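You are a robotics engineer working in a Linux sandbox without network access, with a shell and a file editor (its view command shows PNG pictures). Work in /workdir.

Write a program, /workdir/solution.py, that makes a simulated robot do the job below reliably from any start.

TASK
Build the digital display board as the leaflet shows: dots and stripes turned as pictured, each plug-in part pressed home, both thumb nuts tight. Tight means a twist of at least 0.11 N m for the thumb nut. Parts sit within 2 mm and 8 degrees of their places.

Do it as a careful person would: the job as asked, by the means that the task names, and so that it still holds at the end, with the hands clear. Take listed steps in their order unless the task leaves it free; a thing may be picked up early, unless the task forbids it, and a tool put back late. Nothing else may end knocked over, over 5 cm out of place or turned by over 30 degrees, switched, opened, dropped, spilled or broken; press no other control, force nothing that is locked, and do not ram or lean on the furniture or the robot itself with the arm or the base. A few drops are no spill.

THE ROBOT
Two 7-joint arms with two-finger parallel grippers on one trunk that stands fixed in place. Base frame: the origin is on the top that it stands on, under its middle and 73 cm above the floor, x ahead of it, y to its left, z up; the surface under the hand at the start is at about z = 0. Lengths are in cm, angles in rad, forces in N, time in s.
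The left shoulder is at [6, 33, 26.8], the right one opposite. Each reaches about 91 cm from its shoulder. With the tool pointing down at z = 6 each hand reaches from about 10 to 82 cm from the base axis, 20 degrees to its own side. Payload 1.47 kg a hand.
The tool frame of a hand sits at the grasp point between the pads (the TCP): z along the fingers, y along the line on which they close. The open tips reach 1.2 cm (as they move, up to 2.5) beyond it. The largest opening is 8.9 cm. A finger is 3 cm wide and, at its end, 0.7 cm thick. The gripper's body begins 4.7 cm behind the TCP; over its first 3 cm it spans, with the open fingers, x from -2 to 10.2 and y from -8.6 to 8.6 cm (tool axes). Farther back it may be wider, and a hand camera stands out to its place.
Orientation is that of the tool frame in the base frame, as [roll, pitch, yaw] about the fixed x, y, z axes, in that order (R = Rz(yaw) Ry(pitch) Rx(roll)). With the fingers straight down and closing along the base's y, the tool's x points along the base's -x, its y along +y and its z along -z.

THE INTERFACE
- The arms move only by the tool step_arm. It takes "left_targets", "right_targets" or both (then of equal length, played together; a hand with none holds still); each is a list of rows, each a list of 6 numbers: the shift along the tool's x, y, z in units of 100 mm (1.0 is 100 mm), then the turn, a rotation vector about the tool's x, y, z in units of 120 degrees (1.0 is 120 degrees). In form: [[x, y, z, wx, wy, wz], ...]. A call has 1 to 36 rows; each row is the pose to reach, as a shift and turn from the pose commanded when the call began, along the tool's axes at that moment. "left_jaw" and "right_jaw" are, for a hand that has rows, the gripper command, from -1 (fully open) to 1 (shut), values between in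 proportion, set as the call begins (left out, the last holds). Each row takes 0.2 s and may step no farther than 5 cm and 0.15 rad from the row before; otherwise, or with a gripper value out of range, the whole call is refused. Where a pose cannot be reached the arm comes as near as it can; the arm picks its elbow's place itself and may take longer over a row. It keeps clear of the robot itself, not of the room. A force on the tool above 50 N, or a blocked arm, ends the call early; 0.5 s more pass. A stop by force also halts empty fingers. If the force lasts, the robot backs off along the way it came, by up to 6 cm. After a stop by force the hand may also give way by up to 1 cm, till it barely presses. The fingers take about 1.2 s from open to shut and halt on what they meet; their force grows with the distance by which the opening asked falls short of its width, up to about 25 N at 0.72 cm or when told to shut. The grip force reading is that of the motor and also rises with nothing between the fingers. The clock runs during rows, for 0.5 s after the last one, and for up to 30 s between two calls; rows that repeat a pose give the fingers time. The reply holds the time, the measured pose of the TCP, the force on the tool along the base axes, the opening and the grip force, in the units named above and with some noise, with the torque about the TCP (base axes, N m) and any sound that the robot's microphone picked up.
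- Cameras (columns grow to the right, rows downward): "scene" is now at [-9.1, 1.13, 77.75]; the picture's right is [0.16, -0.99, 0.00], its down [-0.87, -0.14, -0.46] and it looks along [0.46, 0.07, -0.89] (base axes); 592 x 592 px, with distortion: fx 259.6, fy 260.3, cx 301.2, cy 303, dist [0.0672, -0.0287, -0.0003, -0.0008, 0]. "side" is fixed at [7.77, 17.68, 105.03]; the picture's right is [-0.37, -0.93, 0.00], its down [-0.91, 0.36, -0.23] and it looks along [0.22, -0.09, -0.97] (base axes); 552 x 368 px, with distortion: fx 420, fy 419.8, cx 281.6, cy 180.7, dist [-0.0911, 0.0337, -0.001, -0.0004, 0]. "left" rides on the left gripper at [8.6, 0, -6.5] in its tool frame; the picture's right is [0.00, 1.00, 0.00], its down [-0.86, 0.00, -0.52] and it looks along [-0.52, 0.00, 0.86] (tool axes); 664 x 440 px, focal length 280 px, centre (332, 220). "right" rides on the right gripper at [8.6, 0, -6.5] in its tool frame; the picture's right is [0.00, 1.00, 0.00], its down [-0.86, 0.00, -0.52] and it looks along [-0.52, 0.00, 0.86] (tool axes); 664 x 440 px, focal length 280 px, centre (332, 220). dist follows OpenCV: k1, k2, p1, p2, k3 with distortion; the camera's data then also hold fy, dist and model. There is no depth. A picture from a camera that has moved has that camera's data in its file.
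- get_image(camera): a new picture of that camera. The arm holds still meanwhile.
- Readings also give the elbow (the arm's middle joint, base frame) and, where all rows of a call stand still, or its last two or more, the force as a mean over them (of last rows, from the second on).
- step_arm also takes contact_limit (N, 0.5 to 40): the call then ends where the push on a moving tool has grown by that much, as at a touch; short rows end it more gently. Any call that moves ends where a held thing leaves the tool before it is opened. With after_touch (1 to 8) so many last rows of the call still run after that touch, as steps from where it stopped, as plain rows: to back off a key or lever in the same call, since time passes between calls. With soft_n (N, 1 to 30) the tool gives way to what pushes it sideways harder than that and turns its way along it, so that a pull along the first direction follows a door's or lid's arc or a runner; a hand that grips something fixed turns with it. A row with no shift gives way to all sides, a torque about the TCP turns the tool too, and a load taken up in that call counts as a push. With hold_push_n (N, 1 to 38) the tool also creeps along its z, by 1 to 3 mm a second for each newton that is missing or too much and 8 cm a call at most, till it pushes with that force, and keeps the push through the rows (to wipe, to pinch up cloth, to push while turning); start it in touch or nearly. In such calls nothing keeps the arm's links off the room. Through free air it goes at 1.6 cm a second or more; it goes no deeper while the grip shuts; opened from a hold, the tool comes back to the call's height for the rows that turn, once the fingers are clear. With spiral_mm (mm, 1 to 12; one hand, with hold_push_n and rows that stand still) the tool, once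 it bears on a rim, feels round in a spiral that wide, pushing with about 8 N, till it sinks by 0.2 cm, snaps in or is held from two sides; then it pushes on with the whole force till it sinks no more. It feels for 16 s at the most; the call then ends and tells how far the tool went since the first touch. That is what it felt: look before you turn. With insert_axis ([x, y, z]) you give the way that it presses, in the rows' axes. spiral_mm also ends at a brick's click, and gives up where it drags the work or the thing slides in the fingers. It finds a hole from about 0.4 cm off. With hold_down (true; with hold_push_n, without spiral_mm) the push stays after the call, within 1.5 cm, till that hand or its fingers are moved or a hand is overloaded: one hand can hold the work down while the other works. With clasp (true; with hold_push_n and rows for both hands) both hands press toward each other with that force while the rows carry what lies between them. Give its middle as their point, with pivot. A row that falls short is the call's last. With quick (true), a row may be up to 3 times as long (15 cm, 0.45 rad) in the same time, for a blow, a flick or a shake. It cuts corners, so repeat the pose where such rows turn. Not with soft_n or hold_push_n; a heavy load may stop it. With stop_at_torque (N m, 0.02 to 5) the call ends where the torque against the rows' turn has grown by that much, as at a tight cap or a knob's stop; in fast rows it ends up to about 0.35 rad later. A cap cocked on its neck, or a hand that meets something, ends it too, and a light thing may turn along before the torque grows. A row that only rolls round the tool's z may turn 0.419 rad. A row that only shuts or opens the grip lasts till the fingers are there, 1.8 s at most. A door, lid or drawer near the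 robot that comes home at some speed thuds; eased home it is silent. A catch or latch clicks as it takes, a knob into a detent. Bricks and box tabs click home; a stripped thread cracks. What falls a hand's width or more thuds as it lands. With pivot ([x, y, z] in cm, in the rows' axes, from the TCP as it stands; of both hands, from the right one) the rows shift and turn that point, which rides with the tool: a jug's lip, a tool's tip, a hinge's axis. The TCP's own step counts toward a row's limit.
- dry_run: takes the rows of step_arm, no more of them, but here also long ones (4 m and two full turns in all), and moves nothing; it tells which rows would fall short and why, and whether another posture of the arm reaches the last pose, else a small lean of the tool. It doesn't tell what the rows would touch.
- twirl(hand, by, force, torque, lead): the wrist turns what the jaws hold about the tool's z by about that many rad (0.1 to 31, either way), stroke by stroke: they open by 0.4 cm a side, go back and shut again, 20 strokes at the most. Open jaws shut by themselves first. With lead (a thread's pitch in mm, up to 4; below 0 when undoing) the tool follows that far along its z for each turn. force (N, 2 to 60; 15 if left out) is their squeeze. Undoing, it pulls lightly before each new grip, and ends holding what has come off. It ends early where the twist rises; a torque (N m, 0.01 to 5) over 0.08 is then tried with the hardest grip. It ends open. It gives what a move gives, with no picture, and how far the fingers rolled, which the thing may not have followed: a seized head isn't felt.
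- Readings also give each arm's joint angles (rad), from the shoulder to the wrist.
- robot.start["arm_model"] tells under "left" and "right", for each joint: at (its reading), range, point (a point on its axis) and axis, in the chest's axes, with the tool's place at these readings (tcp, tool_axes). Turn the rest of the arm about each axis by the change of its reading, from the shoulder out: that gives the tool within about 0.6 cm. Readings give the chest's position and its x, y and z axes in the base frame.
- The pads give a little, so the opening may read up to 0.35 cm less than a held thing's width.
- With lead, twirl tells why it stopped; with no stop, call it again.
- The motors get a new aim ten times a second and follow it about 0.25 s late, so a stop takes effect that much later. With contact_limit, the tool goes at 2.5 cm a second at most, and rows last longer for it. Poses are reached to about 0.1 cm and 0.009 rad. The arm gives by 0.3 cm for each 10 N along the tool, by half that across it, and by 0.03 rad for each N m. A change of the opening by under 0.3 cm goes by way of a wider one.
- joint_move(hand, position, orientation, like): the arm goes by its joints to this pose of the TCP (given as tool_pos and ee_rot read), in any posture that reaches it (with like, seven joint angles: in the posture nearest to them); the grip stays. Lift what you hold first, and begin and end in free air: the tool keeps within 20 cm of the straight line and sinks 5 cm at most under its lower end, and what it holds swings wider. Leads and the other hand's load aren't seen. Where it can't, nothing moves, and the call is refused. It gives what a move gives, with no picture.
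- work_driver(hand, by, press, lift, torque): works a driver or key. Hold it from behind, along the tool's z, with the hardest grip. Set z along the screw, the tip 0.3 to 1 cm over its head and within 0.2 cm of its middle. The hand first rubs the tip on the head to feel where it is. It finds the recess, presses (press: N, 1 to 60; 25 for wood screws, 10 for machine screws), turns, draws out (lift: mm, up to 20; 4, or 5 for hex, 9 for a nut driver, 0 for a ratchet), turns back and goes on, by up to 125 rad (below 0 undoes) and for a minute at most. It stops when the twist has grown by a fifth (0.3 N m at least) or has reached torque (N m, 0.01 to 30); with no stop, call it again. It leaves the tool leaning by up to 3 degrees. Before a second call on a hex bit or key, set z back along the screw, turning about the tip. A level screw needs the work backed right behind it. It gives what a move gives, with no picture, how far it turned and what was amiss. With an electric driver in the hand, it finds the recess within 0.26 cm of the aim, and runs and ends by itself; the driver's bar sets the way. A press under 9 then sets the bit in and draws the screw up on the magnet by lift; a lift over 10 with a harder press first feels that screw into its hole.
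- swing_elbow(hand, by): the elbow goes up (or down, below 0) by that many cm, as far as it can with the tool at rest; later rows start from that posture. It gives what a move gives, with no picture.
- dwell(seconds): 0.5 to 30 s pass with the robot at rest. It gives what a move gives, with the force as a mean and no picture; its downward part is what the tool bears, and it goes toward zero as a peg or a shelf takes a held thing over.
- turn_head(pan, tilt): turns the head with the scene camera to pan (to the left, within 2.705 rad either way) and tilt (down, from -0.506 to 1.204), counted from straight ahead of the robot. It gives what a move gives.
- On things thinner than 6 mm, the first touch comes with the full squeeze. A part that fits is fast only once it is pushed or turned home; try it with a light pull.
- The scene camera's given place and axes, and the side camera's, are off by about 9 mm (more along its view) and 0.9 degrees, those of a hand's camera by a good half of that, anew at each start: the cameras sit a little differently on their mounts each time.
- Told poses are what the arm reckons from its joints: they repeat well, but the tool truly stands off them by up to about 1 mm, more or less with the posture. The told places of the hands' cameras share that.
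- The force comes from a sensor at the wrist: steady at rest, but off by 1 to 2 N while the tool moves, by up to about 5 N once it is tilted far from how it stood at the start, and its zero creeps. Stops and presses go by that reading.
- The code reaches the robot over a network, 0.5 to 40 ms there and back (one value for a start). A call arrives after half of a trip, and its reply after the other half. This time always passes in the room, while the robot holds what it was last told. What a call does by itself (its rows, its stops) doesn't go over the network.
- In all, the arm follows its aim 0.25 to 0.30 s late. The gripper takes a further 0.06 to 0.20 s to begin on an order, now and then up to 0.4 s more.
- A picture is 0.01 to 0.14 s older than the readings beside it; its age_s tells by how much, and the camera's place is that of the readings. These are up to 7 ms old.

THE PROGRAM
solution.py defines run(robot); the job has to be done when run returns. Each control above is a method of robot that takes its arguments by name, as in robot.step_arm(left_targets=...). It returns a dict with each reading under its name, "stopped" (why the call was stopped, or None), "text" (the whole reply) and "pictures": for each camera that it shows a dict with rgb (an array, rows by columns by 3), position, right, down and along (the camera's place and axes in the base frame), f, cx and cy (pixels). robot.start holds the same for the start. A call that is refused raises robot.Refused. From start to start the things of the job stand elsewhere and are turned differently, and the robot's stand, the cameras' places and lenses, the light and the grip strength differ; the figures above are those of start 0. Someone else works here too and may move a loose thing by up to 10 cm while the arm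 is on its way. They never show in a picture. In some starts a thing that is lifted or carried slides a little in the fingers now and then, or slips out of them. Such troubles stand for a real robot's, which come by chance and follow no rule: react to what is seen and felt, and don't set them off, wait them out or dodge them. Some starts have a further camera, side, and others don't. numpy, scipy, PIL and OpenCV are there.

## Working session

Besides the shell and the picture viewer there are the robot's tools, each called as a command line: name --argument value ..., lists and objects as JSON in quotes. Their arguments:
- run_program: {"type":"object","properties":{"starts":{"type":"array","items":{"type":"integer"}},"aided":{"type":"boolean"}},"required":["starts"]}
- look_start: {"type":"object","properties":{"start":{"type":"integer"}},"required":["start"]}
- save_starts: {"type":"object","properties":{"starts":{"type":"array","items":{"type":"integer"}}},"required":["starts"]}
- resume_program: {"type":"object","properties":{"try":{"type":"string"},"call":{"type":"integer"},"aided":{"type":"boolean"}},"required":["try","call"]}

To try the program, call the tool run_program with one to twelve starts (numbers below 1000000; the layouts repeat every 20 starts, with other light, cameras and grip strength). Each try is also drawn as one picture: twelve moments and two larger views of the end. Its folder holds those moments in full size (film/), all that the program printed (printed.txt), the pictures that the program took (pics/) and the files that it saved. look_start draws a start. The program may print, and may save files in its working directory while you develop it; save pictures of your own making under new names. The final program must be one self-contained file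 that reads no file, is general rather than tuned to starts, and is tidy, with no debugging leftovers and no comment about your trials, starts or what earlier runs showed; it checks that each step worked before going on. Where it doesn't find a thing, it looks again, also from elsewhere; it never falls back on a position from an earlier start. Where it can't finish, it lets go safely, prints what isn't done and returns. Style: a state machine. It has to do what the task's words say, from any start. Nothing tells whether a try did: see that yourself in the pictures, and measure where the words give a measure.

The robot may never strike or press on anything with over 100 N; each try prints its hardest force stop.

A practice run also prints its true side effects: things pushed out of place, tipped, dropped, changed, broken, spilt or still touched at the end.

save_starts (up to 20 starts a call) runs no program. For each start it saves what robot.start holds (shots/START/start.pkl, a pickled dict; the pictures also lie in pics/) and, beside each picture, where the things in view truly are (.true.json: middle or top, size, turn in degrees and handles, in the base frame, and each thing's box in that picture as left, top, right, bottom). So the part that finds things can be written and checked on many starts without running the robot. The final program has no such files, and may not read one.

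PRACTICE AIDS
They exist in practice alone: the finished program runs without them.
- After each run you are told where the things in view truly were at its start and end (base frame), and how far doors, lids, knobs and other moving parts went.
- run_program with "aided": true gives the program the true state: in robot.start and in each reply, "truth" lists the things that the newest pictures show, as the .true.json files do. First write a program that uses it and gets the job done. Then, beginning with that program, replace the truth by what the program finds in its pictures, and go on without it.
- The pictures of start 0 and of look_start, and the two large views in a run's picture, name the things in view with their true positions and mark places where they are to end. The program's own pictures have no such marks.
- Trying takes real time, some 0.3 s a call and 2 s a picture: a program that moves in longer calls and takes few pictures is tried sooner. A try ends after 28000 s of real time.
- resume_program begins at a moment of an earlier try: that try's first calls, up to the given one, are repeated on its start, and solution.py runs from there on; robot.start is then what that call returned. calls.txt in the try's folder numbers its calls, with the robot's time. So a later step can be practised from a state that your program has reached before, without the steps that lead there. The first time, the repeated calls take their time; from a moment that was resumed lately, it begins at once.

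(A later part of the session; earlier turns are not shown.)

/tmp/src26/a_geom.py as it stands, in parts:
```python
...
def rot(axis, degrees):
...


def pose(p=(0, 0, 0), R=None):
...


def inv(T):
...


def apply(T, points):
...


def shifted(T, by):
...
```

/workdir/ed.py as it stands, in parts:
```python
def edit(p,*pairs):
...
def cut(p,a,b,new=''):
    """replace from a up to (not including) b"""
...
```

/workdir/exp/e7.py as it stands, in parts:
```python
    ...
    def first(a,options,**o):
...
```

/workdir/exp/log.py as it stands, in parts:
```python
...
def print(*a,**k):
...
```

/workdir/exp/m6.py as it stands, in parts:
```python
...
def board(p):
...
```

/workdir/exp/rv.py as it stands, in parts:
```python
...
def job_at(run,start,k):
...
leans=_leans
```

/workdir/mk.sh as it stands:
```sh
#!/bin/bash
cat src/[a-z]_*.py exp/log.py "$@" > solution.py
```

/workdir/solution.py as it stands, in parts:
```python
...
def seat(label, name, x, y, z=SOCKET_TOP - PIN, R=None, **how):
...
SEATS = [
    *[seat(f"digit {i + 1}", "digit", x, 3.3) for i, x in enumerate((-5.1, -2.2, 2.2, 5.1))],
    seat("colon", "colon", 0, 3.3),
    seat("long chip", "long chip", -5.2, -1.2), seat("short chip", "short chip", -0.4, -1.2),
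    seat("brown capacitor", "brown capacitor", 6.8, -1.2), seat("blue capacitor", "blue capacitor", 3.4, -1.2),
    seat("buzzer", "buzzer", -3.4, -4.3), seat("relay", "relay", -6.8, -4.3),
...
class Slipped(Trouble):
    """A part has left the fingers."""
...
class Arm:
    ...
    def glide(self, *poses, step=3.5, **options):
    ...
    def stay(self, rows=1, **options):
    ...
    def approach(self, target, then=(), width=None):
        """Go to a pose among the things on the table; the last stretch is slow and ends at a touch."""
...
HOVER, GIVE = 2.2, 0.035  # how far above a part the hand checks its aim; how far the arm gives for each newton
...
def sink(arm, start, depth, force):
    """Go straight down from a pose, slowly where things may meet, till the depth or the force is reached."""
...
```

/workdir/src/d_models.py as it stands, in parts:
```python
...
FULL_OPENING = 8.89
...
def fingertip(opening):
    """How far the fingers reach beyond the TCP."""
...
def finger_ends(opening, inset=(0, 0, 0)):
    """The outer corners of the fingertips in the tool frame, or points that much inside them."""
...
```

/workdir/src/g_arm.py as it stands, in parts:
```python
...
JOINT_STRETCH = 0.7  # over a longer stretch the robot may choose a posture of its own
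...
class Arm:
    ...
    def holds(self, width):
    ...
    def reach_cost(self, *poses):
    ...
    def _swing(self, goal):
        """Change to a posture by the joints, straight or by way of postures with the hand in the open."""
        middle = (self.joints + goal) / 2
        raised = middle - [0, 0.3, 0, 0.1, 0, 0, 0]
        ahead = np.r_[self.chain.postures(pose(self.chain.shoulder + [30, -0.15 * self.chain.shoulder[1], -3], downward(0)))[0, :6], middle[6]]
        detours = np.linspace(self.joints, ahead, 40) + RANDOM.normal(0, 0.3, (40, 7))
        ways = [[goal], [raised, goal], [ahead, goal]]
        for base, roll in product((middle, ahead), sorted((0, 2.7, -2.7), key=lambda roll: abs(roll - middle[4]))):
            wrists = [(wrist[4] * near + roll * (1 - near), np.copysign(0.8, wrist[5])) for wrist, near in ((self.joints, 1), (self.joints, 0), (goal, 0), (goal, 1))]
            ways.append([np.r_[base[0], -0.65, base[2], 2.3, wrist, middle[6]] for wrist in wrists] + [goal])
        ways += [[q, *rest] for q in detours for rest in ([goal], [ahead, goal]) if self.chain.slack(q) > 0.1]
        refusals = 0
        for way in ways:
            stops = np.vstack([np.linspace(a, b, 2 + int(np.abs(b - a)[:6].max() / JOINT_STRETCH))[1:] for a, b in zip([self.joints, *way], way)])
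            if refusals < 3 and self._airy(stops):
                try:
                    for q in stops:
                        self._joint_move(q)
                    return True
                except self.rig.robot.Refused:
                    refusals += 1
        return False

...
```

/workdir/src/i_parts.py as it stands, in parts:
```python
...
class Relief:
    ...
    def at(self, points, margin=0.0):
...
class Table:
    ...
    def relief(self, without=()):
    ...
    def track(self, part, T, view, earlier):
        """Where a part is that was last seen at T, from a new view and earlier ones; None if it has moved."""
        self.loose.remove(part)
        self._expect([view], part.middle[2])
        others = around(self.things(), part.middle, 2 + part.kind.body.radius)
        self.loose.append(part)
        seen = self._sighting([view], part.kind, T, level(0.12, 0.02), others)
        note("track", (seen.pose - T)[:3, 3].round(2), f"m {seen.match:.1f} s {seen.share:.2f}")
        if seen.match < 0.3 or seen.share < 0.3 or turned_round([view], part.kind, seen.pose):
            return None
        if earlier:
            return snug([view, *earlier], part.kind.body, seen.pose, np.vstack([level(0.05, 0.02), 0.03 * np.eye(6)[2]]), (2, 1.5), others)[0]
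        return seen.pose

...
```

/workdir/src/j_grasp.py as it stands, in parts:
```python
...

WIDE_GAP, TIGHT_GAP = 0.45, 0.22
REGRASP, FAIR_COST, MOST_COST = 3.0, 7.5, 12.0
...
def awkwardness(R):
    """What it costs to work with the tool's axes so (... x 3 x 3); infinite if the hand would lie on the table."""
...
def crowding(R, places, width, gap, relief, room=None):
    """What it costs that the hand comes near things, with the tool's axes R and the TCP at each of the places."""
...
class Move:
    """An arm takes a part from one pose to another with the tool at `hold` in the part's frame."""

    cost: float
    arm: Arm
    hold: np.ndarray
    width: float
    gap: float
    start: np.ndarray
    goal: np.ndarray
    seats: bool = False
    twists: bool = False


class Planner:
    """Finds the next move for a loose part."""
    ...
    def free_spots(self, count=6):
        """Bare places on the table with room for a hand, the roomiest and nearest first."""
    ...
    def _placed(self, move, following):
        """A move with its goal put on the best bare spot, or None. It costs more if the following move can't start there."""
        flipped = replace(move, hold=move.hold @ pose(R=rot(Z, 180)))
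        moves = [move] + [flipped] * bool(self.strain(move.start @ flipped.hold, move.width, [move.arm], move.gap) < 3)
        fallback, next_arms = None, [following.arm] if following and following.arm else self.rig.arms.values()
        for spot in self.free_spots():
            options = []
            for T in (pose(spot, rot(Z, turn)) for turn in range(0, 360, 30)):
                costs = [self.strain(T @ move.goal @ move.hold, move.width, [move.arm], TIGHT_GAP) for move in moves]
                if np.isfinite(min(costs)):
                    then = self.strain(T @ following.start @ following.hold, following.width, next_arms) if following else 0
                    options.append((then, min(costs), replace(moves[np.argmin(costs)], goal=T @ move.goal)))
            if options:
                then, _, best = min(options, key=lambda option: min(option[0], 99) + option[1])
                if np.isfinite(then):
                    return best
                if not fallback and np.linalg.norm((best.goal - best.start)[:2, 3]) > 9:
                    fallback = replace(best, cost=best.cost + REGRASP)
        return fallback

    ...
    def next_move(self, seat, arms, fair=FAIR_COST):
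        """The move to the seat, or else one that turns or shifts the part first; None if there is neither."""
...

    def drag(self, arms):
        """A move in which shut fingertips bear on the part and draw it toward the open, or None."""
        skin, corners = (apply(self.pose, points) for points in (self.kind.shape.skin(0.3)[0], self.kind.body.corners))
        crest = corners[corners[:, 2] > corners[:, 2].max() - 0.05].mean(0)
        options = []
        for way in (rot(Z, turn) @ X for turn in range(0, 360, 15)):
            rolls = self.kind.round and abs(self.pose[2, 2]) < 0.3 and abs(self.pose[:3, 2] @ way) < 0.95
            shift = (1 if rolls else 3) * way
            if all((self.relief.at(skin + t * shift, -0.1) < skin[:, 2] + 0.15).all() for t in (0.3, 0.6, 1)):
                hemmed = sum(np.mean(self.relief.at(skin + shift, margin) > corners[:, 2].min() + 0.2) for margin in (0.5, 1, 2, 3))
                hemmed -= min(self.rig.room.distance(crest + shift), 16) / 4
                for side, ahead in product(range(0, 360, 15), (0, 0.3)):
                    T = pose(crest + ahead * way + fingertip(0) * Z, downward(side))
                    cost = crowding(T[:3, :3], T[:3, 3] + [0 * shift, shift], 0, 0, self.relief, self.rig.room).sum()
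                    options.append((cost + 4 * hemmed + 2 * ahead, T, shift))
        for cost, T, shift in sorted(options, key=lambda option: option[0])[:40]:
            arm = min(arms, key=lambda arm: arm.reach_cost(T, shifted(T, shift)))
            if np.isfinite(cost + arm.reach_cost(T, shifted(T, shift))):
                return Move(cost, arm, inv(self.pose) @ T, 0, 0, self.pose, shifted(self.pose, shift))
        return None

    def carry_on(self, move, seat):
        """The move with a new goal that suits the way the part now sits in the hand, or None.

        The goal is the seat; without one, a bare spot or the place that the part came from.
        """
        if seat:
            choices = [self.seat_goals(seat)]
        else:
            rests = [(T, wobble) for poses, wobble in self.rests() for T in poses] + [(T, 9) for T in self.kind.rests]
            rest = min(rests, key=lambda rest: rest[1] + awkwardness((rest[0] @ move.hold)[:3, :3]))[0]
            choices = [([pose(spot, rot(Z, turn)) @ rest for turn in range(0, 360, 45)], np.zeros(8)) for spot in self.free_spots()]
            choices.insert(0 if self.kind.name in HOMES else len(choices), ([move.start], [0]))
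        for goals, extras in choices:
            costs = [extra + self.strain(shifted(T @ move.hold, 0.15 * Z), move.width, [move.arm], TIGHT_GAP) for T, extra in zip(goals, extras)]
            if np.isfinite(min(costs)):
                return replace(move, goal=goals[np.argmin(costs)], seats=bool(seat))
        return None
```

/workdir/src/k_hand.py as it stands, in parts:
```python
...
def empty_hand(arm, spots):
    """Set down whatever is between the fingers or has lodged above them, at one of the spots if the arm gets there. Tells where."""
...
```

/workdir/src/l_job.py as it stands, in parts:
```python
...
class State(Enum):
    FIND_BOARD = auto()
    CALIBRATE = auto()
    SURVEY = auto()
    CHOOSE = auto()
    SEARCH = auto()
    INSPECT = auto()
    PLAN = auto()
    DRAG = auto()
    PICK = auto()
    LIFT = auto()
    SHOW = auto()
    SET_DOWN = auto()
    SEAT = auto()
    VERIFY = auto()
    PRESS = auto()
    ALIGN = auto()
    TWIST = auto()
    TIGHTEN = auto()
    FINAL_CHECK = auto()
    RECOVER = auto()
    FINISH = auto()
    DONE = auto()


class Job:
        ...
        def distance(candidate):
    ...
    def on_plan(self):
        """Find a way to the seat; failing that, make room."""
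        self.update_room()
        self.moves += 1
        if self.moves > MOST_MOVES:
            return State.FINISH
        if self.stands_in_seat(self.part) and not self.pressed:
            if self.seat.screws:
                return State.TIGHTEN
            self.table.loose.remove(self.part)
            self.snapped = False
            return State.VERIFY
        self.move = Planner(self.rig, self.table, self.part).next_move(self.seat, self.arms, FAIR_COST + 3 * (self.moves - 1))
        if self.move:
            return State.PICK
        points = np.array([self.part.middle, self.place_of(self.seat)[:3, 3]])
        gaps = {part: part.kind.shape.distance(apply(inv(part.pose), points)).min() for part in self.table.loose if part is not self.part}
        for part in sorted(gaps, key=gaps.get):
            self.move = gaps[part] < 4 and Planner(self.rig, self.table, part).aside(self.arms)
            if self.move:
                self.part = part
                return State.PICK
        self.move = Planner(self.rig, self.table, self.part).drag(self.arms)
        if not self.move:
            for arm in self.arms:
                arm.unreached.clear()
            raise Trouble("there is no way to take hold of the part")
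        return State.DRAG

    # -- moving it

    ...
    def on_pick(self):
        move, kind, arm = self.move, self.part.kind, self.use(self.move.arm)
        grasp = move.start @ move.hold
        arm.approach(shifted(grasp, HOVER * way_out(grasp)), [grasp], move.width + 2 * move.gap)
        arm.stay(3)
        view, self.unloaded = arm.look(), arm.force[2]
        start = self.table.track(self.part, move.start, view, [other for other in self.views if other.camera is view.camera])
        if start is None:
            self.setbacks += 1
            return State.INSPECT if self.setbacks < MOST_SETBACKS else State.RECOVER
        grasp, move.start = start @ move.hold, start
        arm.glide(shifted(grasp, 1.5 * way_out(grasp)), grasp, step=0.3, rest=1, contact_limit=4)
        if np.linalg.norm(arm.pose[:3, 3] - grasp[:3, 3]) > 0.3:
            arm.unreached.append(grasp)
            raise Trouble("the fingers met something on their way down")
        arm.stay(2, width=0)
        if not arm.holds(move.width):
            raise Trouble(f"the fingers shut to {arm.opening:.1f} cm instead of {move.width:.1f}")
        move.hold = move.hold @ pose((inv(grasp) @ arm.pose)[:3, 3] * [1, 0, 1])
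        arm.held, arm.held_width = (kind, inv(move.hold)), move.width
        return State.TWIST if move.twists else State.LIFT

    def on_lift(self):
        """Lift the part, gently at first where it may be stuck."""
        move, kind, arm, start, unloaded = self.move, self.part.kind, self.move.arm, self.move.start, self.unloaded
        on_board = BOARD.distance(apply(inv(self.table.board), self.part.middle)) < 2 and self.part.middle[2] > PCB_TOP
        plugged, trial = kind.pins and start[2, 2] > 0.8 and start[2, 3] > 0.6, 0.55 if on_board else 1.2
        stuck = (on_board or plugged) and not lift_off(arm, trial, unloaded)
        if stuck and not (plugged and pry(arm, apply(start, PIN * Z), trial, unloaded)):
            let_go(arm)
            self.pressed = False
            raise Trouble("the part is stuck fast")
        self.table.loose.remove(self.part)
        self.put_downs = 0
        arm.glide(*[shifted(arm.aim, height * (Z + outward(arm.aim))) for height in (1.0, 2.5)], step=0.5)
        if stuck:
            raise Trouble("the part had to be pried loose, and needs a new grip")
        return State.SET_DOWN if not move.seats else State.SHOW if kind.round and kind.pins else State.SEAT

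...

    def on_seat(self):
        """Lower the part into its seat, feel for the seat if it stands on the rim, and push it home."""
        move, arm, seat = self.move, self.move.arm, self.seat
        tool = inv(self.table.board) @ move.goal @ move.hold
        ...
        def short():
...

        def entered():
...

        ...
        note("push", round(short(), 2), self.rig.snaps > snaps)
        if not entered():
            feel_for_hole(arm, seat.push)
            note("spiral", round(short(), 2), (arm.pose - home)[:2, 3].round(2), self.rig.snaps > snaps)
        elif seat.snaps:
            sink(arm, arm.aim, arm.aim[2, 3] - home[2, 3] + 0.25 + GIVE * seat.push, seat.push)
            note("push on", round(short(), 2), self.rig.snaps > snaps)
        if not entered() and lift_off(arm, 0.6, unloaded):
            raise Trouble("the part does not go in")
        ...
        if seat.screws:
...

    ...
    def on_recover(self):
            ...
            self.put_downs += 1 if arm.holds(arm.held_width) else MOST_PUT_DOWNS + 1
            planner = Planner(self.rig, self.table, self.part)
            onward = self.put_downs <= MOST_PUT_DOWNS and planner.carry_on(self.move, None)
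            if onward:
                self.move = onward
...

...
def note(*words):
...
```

View /workdir/v/m.png

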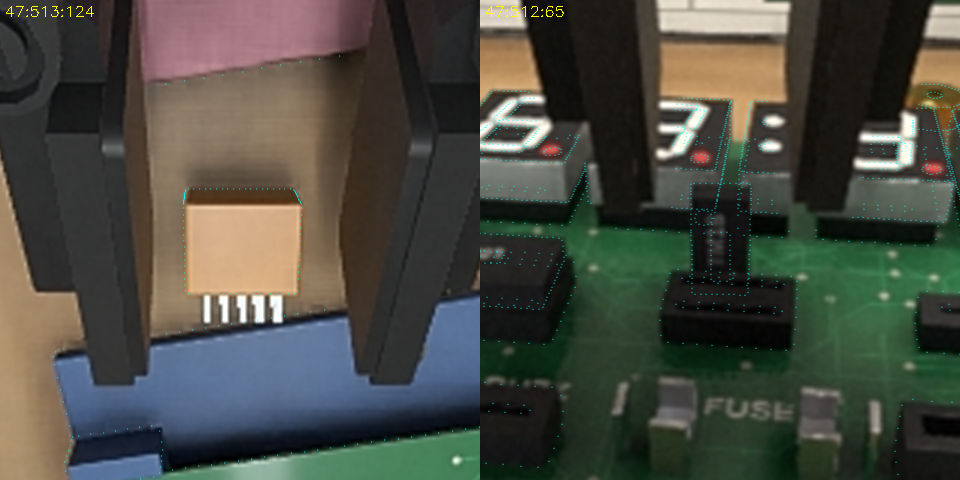

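```bash
cd /workdir; cp -r src src_bak_1110; cat ed.py | head -20; cat > /tmp/e.py <<'E'
from ed import *
edit('src/i_parts.py',("if seen.match < 0.3 or seen.share < 0.3 or turned_round","if seen.share < (0.25 if seen.match > 0.3 else 0.55) or turned_round"))
edit('src/g_arm.py',("2 + int(np.abs(b - a)[:6].max() / JOINT_STRETCH))[1:]","2 + int(np.abs(b - a).max() / JOINT_STRETCH))[1:]"))
cut('src/j_grasp.py','    def drag(self, arms):','    def carry_on(','''    def _first_reached(self, options, arms):
        """Of moves that have no arm yet, the cheapest that one of the arms can make, or None."""
        for move in sorted(options, key=lambda move: move.cost)[:40]:
            costs = [arm.reach_cost(move.start @ move.hold, move.goal @ move.hold) for arm in arms]
            if np.isfinite(move.cost + min(costs)):
                return replace(move, arm=arms[np.argmin(costs)])
        return None

    def grab(self, arms):
        """A move that takes hold of the part in any way that there is room for, only to get it out; or None."""
        shape, options = self.kind.shape, []
        skin = apply(self.pose, np.vstack([shape.skin(max(0.15, shape.radius / 20))[0], shape.corners]))
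        for R in (downward(side, lean) for side, lean in product(range(0, 360, 15), (0, 20, 40, 60))):
            x, y, z = np.float32(skin @ R).T
            aside, deep = np.stack(np.meshgrid(np.arange(x.min() - 1.2, x.max() + 1.3, 0.3),
                                               np.arange(z.min() + 0.25, min(z.max() + 0.4, z.min() + 3), 0.15))).reshape(2, -1, 1)
            inset = np.minimum(1.48 - np.abs(x - aside), deep - 0.12 - z)
            (low, high), (lowest_near, highest_near) = ((np.where(inset > least, y, 999).min(1), np.where(inset > least, y, -999).max(1)) for least in (0, -0.6))
            widths = highest_near - lowest_near
            firm = (high - low > 0.95 * np.abs(widths)) & (widths < FULL_OPENING - 3)
            if firm.any():
                firm &= widths < widths[firm].min() + 0.2
                width = widths[firm].max()
                places = np.c_[aside, (low + high) / 2, deep - fingertip(width)][firm] @ R.T
                cover = np.mean(inset[firm] > 0, axis=1) * max(1, shape.radius / 2)
                costs = crowding(R, places, width, LEAST_GAP, self.relief, self.rig.room) + 6 * np.exp(-cover / 0.2) + awkwardness(R)
                options.append(Move(costs.min(), None, inv(self.pose) @ pose(places[costs.argmin()], R), width, LEAST_GAP, self.pose, self.pose, grabs=True))
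        return self._first_reached(options, arms)

    def _slides(self):
        """The straight ways on which the part can slide or roll, with how hemmed in it is at their ends; the best first."""
        skin, slides = apply(self.pose, self.kind.shape.skin(0.3)[0]), []
        free = skin[self.relief.at(skin, -0.1) < skin[:, 2] + 0.15]
        for way in (rot(Z, turn) @ X for turn in np.arange(0, 360, 7.5)):
            rolls = self.kind.round and abs(self.pose[2, 2]) < 0.3 and abs(self.pose[:3, 2] @ way) < 0.95
            for length in np.arange(0.5, 1.1 if rolls else 6.1, 0.5):
                if (self.relief.at(free + length * way, -0.1) > free[:, 2] + 0.15).any():
                    break
                if length in (1, 2, 3, 6):
                    hemmed = sum(np.mean(self.relief.at(skin + length * way, margin) > skin[:, 2].min() + 0.2) for margin in (0.5, 1, 2, 3))
                    hemmed -= min(self.rig.room.distance(skin.mean(0) + length * way), 16) / 4
                    slides.append((4 * hemmed + 0.5 * abs(length - 3), length * way))
        return sorted(slides, key=lambda slide: slide[0])

    def drag(self, arms):
        """A move in which shut fingertips bear on the part and draw it toward the open, or None."""
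        corners, slides, options = apply(self.pose, self.kind.body.corners), self._slides()[:24], []
        top = corners[corners[:, 2] > corners[:, 2].max() - 0.05]
        offsets = np.array([(a, b, 0) for a in (0, -0.5, 0.5, -1, 1) for b in (0, -0.5, 0.5, -1, 1)])
        for R in (downward(side) for side in range(0, 360, 15)):
            places = top.mean(0) + fingertip(0) * Z + offsets * ([1.1, 0.4, 0] + np.ptp(top @ R, axis=0) / 4) @ R.T
            costs = crowding(R, places, 0, 0, self.relief, self.rig.room) + 1.5 * np.linalg.norm(offsets, axis=1)
            places, costs = places[np.isfinite(costs)], costs[np.isfinite(costs)]
            for hemmed, shift in slides if len(places) else ():
                along = places + np.linspace(0, shift, 2 + int(np.linalg.norm(shift) / 1.6))[1:, None]
                totals = costs + crowding(R, along.reshape(-1, 3), 0, 0, self.relief, self.rig.room).reshape(len(along), -1).max(0)
                options.append(Move(totals.min() + hemmed, None, inv(self.pose) @ pose(places[totals.argmin()], R), 0, 0, self.pose, shifted(self.pose, shift)))
        return self._first_reached(options, arms)

''')
edit('src/j_grasp.py',("WIDE_GAP, TIGHT_GAP = 0.45, 0.22","WIDE_GAP, TIGHT_GAP, LEAST_GAP = 0.45, 0.22, 0.15"),("    twists: bool = False\n","    twists: bool = False\n    grabs: bool = False\n"))
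edit('src/l_job.py',("    SET_DOWN = auto()\n","    SET_DOWN = auto()\n    UNLOAD = auto()\n"),
("""        self.move = Planner(self.rig, self.table, self.part).next_move(self.seat, self.arms, FAIR_COST + 3 * (self.moves - 1))
""","""        planner = Planner(self.rig, self.table, self.part)
        self.move = planner.next_move(self.seat, self.arms, FAIR_COST + 3 * (self.moves - 1))
"""),
("""        self.move = Planner(self.rig, self.table, self.part).drag(self.arms)
""","""        self.move = planner.grab(self.arms) or planner.drag(self.arms)
"""),
("""        return State.DRAG

""","""        return State.PICK if self.move.grabs else State.DRAG

"""),
("""        if not arm.holds(move.width):
""","""        if move.grabs and arm.opening > 0.2:
            move.width = arm.opening
        if not arm.holds(move.width):
"""),
("""        return State.SET_DOWN if not move.seats else State.SHOW""","""        if move.grabs:
            return State.UNLOAD
        return State.SET_DOWN if not move.seats else State.SHOW"""),
("""    def on_seat(self):""",'''    def on_unload(self):
        """A part that is held just anyhow is put down in the open, and then looked for there."""
        self.hints.append(empty_hand(self.move.arm, Planner(self.rig, self.table, self.part).free_spots()))
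        return State.CHOOSE

    def on_seat(self):'''))
E
./py /tmp/e.py; ./mk.sh exp/o.py; cat exp/lib.py exp/data.py | head -30; cat > /tmp/a.py <<'E'
import sys,time; sys.path.insert(0,'/workdir/exp')
from rv import *
for s,k in ((500,137),(505,163),(505,243),(509,201),(514,159),(507,146),(500,328),(506,318),(507,307)):
    job=job_at(47,s,k)
    for a in job.arms: a.unreached=[]
    P=Planner(job.rig,job.table,job.part); B=inv(job.table.board)
    print(s,k,job.part.kind.name,apply(B,job.part.middle).round(2))
    for f in (P.grab,P.drag):
        t=time.time(); m=f(job.arms)
        print('   ',f.__name__,m and (m.arm.name,round(m.cost,1),round(m.width,2),leans(B@m.start@m.hold),(apply(B,apply(m.start@m.hold,fingertip(m.width)*Z))-apply(B,job.part.middle)).round(2),(B[:3,:3]@(m.goal-m.start)[:3,3]).round(1)),round(time.time()-t,1))
E
./py /tmp/a.py
```

```text
def edit(p,*pairs):
    p='/workdir/'+p; s=open(p).read()
    for a,b in pairs:
        assert s.count(a)>=1,(p,a)
        s=s.replace(a,b)
    open(p,'w').write(s)
def cut(p,a,b,new=''):
    """replace from a up to (not including) b"""
    p='/workdir/'+p; s=open(p).read(); i=s.index(a); j=s.index(b,i) if b else len(s)
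    open(p,'w').write(s[:i]+new+s[j:])
from lib import *
from dev import *
cv2.setNumThreads(1)
RUN={s:14 if s in (0,13) else 15 if s<10 else 16 for s in range(20)}
class FakeRig:
    def __init__(s,st):
        s.reading=dict(st); s.room=s.busy=s.relief=None; s.arms={n:Arm(s,n) for n in ('left','right')}
def views_of(run,start,tags=None,rig=None):
    st=pickle.load(open(rundir(run,start)+'/start.pkl','rb')); rig=rig or FakeRig(st); V=[]
    for m in load(run,start):
        if tags and not any(t in m['tag'] for t in tags): continue
        for k in ('left','right'): rig.reading[k+'_joint angles']=m['q'][k]
        a=rig.arms[m['cam']]; v=View(m,a.camera,m['T'][m['cam']],m['w'][m['cam']],a.balls_in_sight()); v.tag,v.cam,v.truth,v.T=m['tag'],m['cam'],m['truth'],m['T'][m['cam']]; V.append(v)
    return rig,st,V
def overlay(v,items,k=1,centre=None,half=None,gain=.8,mask=False):
    im=cv2.resize(v.rgb[:,:,::-1],None,fx=k,fy=k,interpolation=cv2.INTER_CUBIC); im=(255*(im/255)**gain).astype('u1')
    if mask: im[cv2.resize(v.blocked.astype('u1'),None,fx=k,fy=k,interpolation=0)>0,0]=160
    for sh,T in items:
        o=Outline(v,sh,T,1.5)
        for u in v.project(apply(T,o.points)): cv2.circle(im,tuple(int(round(x)) for x in (u+0.5)*k-0.5),0,(255,255,0),-1)
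    if half: im=cv2.getRectSubPix(im,(2*half*k,2*half*k),tuple(float(x) for x in (v.project(np.array(centre,float))+.5)*k))
    return im[::-1,::-1].copy()
def err6(E): return np.r_[E[:3,3],np.degrees(rotvec(E[:3,:3]))]
def calibrated(s,tags=None):
    cal=pickle.load(open('/workdir/exp/cal.pkl','rb'))[s]
    st=pickle.load(open(rundir(RUN[s],s)+'/start.pkl','rb')); rig=FakeRig(st)
    for n,a in rig.arms.items(): a.camera.error=cal[n][0]
    rig,st,V=views_of(RUN[s],s,tags,rig)
    B=pose((cal['left'][1][:3,3]+cal['right'][1][:3,3])/2,rot(Z,-90))
    return rig,st,V,B
500 137 brown capacitor [-0.13  1.03  1.98]
    grab ('left', np.float64(6.3), np.float32(2.16), '-90/20/-0', array([-0.24, -1.41,  0.72]), array([0., 0., 0.])) 0.2
    drag ('right', np.float64(-2.5), 0, '180/-0/0', array([-0.71, -0.37,  0.56]), array([ 3. , -0.4,  0. ])) 0.2
505 163 fuse [10.02 -7.07  0.3 ]
    grab ('left', np.float64(1.5), np.float32(3.23), '90/-0/-0', array([-0.  , -1.31, -0.1 ]), array([0., 0., 0.])) 0.3
    drag ('left', np.float64(-7.6), 0, '120/0/-0', array([ 0.25, -1.57,  0.29]), array([-5.8, -1.5,  0. ])) 0.7
505 243 red cap [ 5.3  -2.29  2.06]
    grab None 2.2
    drag None 2.0
509 201 nut [-1.22  0.29  1.96]
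    grab None 2.4
    drag None 0.0
514 159 buzzer [ 5.11 -1.37  2.39]
    grab ('left', np.float64(1.0), np.float32(1.86), '180/0/0', array([ 0.55, -0.  , -0.5 ]), array([0., 0., 0.])) 0.3
    drag ('right', np.float64(-0.8), 0, '105/0/0', array([ 0.35, -1.25,  0.78]), array([ 0.1, -1. ,  0. ])) 0.4
507 146 brown capacitor [-41.64  -5.35   0.49]
    grab ('left', np.float64(2.5), np.float32(1.35), '-75/60/0', array([ 0.29, -1.2 ,  0.78]), array([0., 0., 0.])) 0.5
    drag None 2.9
500 328 pane [4.39 1.25 2.91]
    grab ('right', np.float64(0.2), np.float32(3.69), '-0/0/0', array([ 7.32, -0.32, -1.45]), array([0., 0., 0.])) 1.1
    drag ('left', np.float64(-6.6), 0, '90/-0/0', array([-8.44,  2.  ,  1.5 ]), array([ 3., -0.,  0.])) 0.4
506 318 pane [2.94 1.48 2.8 ]
    grab ('left', np.float64(0.4), np.float32(3.85), '180/20/-0', array([ 7.46, -0.28, -1.16]), array([0., 0., 0.])) 1.0
    drag None 0.0
507 307 pane [2.9  1.95 3.67]
    grab ('left', np.float64(0.1), np.float32(4.36), '-15/0/0', array([ 7.17, -1.54, -0.56]), array([0., 0., 0.])) 1.0
    drag ('left', np.float64(-10.1), 0, '90/0/0', array([ 8.06, -3.7 ,  0.72]), array([ 2.9, -0.8,  0. ])) 0.6cat: exp/lib.py: No such file or directory
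```

```bash
cd /workdir; cat > /tmp/e.py <<'E'
from ed import *
cut('src/j_grasp.py','    def drag(self, arms):','    def carry_on(','''    def drag(self, arms, slants=((0, 0),)):
        """A move in which shut fingertips, at one of the slants (lean, tilt), bear on the part and draw it toward the open; or None."""
        corners, slides, options = apply(self.pose, self.kind.body.corners), self._slides()[:24], []
        top = corners[corners[:, 2] > corners[:, 2].max() - 0.05]
        offsets = np.array([(a, b, 0) for a in (0, -0.5, 0.5, -1, 1) for b in (0, -0.5, 0.5, -1, 1)])
        for side, (lean, tilt) in product(range(0, 360, 15), slants):
            R, axes = downward(side, lean) @ rot(X, tilt), downward(side)
            tips = finger_ends(0, (0.23, 0.08, 0)) @ R.T
            tips = tips[tips[:, 2] < tips[:, 2].min() + 0.02]
            places = top.mean(0) - tips.mean(0) + offsets * (0.35 * np.ptp(tips @ axes, axis=0) + 0.25 * np.ptp(top @ axes, axis=0)) @ axes.T
            costs = crowding(R, places, 0, 0, self.relief, self.rig.room) + 1.5 * np.linalg.norm(offsets, axis=1)
            places, costs = places[np.isfinite(costs)], costs[np.isfinite(costs)]
            for hemmed, shift in slides if len(places) else ():
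                along = places + np.linspace(0, shift, 2 + int(np.linalg.norm(shift) / 1.6))[1:, None]
                totals = costs + crowding(R, along.reshape(-1, 3), 0, 0, self.relief, self.rig.room).reshape(len(along), -1).max(0)
                hold = inv(self.pose) @ pose(places[totals.argmin()], R)
                options.append(Move(totals.min() + hemmed, None, hold, 0, 0, self.pose, shifted(self.pose, shift)))
        return self._first_reached(options, arms)

    def last_resort(self, arms):
        """A move that frees a part which no proper grip gets at, or None."""
        return self.grab(arms) or self.drag(arms) or self.drag(arms, [(0, -15), (0, 15), (30, -15), (30, 0), (30, 15)])

''')
edit('src/j_grasp.py',("""        for move in sorted(options, key=lambda move: move.cost)[:40]:
""","""        for move in sorted((move for move in options if np.isfinite(move.cost)), key=lambda move: move.cost)[:40]:
"""),("if np.isfinite(move.cost + min(costs)):","if np.isfinite(min(costs)):"))
edit('src/l_job.py',("planner.grab(self.arms) or planner.drag(self.arms)","planner.last_resort(self.arms)"))
E
./py /tmp/e.py; ./mk.sh exp/o.py; sed -i 's/(P.grab,P.drag)/(P.drag,P.last_resort)/' /tmp/a.py; ./py /tmp/a.py | grep -A2 -E "red cap|nut|507 146"; cat exp/drops.py exp/nuts.py
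```

```text
505 243 red cap [ 5.3  -2.29  2.06]
    drag None 0.2
    last_resort ('left', np.float64(-7.9), 0, '-30/30/0', array([ 0.84, -0.92,  1.14]), array([ 5.9, -0.8,  0. ])) 2.3
509 201 nut [-1.22  0.29  1.96]
    drag None 0.0
    last_resort ('right', np.float64(1.9), 0, '-90/30/0', array([-0.89, -1.41,  1.04]), array([ 3., -0.,  0.])) 0.6
--
507 146 brown capacitor [-41.64  -5.35   0.49]
    drag None 2.8
    last_resort ('left', np.float64(2.5), np.float32(1.35), '-75/60/0', array([ 0.29, -1.2 ,  0.78]), array([0., 0., 0.])) 0.4
_Job=Job
class Job(_Job):
    drop=False; tried=None; rng=None
    def on_lift(s):
        s.rng=s.rng or np.random.default_rng(int(1e4*abs(s.rig.robot.start['pictures']['left']['rgb'].mean()))+SEED)
        if s.move.seats and s.tried is not s.seat:
            s.tried=s.seat; s.want=s.rng.random()<(0.6 if s.seat.kind.name=='pane' else CHANCE)
        return super().on_lift()
    def on_seat(s):
        s.drop=s.want; s.want=False
        try: return super().on_seat()
        finally: s.drop=False
    def on_finish(s):
        if s.seat and s.seat in SEATS and s.seat not in s.table.seated and not (s.rig.busy and s.rig.busy.held):
            print('GAVE UP',s.seat.label); SEATS.remove(s.seat); s.hints=[]; return State.CHOOSE
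        return super().on_finish()
SEED,CHANCE=1,0.3
_go0=Arm._go
def _go(a,poses,**o):
    J=a.rig.robot.job
    if a.held and J.drop and len(poses)>2 and 'contact_limit' not in o:
        J.drop=False; n=max(1,int(J.rng.uniform(0.45,1)*len(poses))); held=a.held
        if n>1: a.follow(poses[:n-1])
        a.held=None; a.follow(poses[n-1:n+1],width=a.opening+1.2,rest=2); a.stay(2,width=0); a.held=held
        note('DROP at',a.pose[:3,3].round(1)); raise Slipped(a)
    return _go0(a,poses,**o)
Arm._go=_go
_Job=Job
class Job(_Job):
    flipped=dropped=False
    def on_survey(s):
        if SEATS[0].label=='digit 1': SEATS[:]=SEATS[-5:]+SEATS[:-5]
        return super().on_survey()
    def on_choose(s):
        if len(s.table.seated)>=5: return State.FINISH
        return super().on_choose()
    def on_plan(s):
        if s.seat.label=='right nut' and not s.flipped:
            s.flipped=True; s.part.flip(); print('pretend flipped')
        return super().on_plan()
    def on_seat(s):
        if s.seat.label=='left nut' and not s.dropped:
            s.dropped=True; m=s.move; a=m.arm
            T=shifted(m.goal@m.hold,s.table.board[:3,:3]@[5+int(a.joints[0]*1000)%6,0,0.6])
            a.approach(T,[T]); print('drop on pane')
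            a.held=None; a.stay(3,width=3.0); a.glide(shifted(a.aim,3*Z)); a.stay(3,width=0); a.held=(s.part.kind,inv(m.hold)); a.stay(1)
        return super().on_seat()
```

```bash
cd /workdir; cat > /tmp/e.py <<'E'
from ed import *
edit('src/l_job.py',("""        if not entered():
            feel_for_hole(arm, seat.push)
            note("spiral", round(short(), 2), (arm.pose - home)[:2, 3].round(2), self.rig.snaps > snaps)
        elif seat.snaps:
            sink(arm, arm.aim, arm.aim[2, 3] - home[2, 3] + 0.25 + GIVE * seat.push, seat.push)
            note("push on", round(short(), 2), self.rig.snaps > snaps)
""","""        if entered() and seat.snaps:
            sink(arm, arm.aim, arm.aim[2, 3] - home[2, 3] + 0.25 + GIVE * seat.push, seat.push)
            note("push on", round(short(), 2), self.rig.snaps > snaps)
        if self.rig.snaps == snaps and (seat.snaps or not entered()):
            feel_for_hole(arm, seat.push)
            note("spiral", round(short(), 2), (arm.pose - home)[:2, 3].round(2), self.rig.snaps > snaps)
"""))
E
./py /tmp/e.py; cat > exp/wedge.py <<'E'
_Job=Job
class Job(_Job):
    dropped=erred=False; k=None
    def on_survey(s):
        if s.k is None:
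            s.k=int(1e4*abs(s.rig.robot.start['pictures']['left']['rgb'].mean()))%12; s.victim=('buzzer','red cap','pane')[s.k%3]
            L={x.label:x for x in SEATS}; SEATS[:]=[L[n] for n in ('fuse','brown capacitor','blue capacitor',s.victim)]+[x for x in SEATS if x.label not in ('fuse','brown capacitor','blue capacitor',s.victim)]
            print('k',s.k,s.victim)
        return super().on_survey()
    def on_choose(s):
        if len(s.table.seated)>=4: return State.FINISH
        return super().on_choose()
    def on_plan(s):
        if s.dropped and s.victim=='pane' and s.part.middle[2]<0.3: print('pane is flat'); return State.FINISH
        return super().on_plan()
    def on_seat(s):
        m=s.move; a=m.arm
        if s.seat.label=='fuse' and not s.erred:
            s.erred=True; e=(0.14,-0.14,0.22,-0.22)[s.k%4]; print('fuse error',e); m.goal=shifted(m.goal,e*s.table.board[:3,0])
        if s.seat.label==s.victim and not s.dropped:
            s.dropped=True; at={'buzzer':[5.15,-1.3,4.2],'red cap':[5.3,-2.4,4.0],'pane':[2.5,0.6,4.9]}[s.victim]
            T=shifted(m.goal@m.hold,apply(s.table.board,at)-apply(m.goal,s.part.kind.middle))
            if s.victim!='pane': T=shifted(T,0.6*Z)
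            a.approach(T,[T]); held=a.held
            a.held=None; a.stay(3,width=a.opening+0.8); a.glide(shifted(a.aim,3*Z)); a.stay(3,width=0); a.held=held; raise Slipped(a)
        return super().on_seat()
_feel=feel_for_hole
def feel_for_hole(arm,force):
    J=arm.rig.robot.job; n=arm.rig.snaps; T=arm.aim; _feel(arm,force)
    if J.seat.label=='fuse':
        print('spiral',arm.rig.snaps>n)
        for d in (0.25,-0.25):
            if arm.rig.snaps==n:
                arm.glide(shifted(T,d*J.table.board[:3,0]),step=0.08,rest=1); sink(arm,arm.aim,0.9,force); print('shift',d,arm.rig.snaps>n)
E
./mk.sh exp/wedge.py; ./py -m py_compile solution.py
```

```text
(no output)
```

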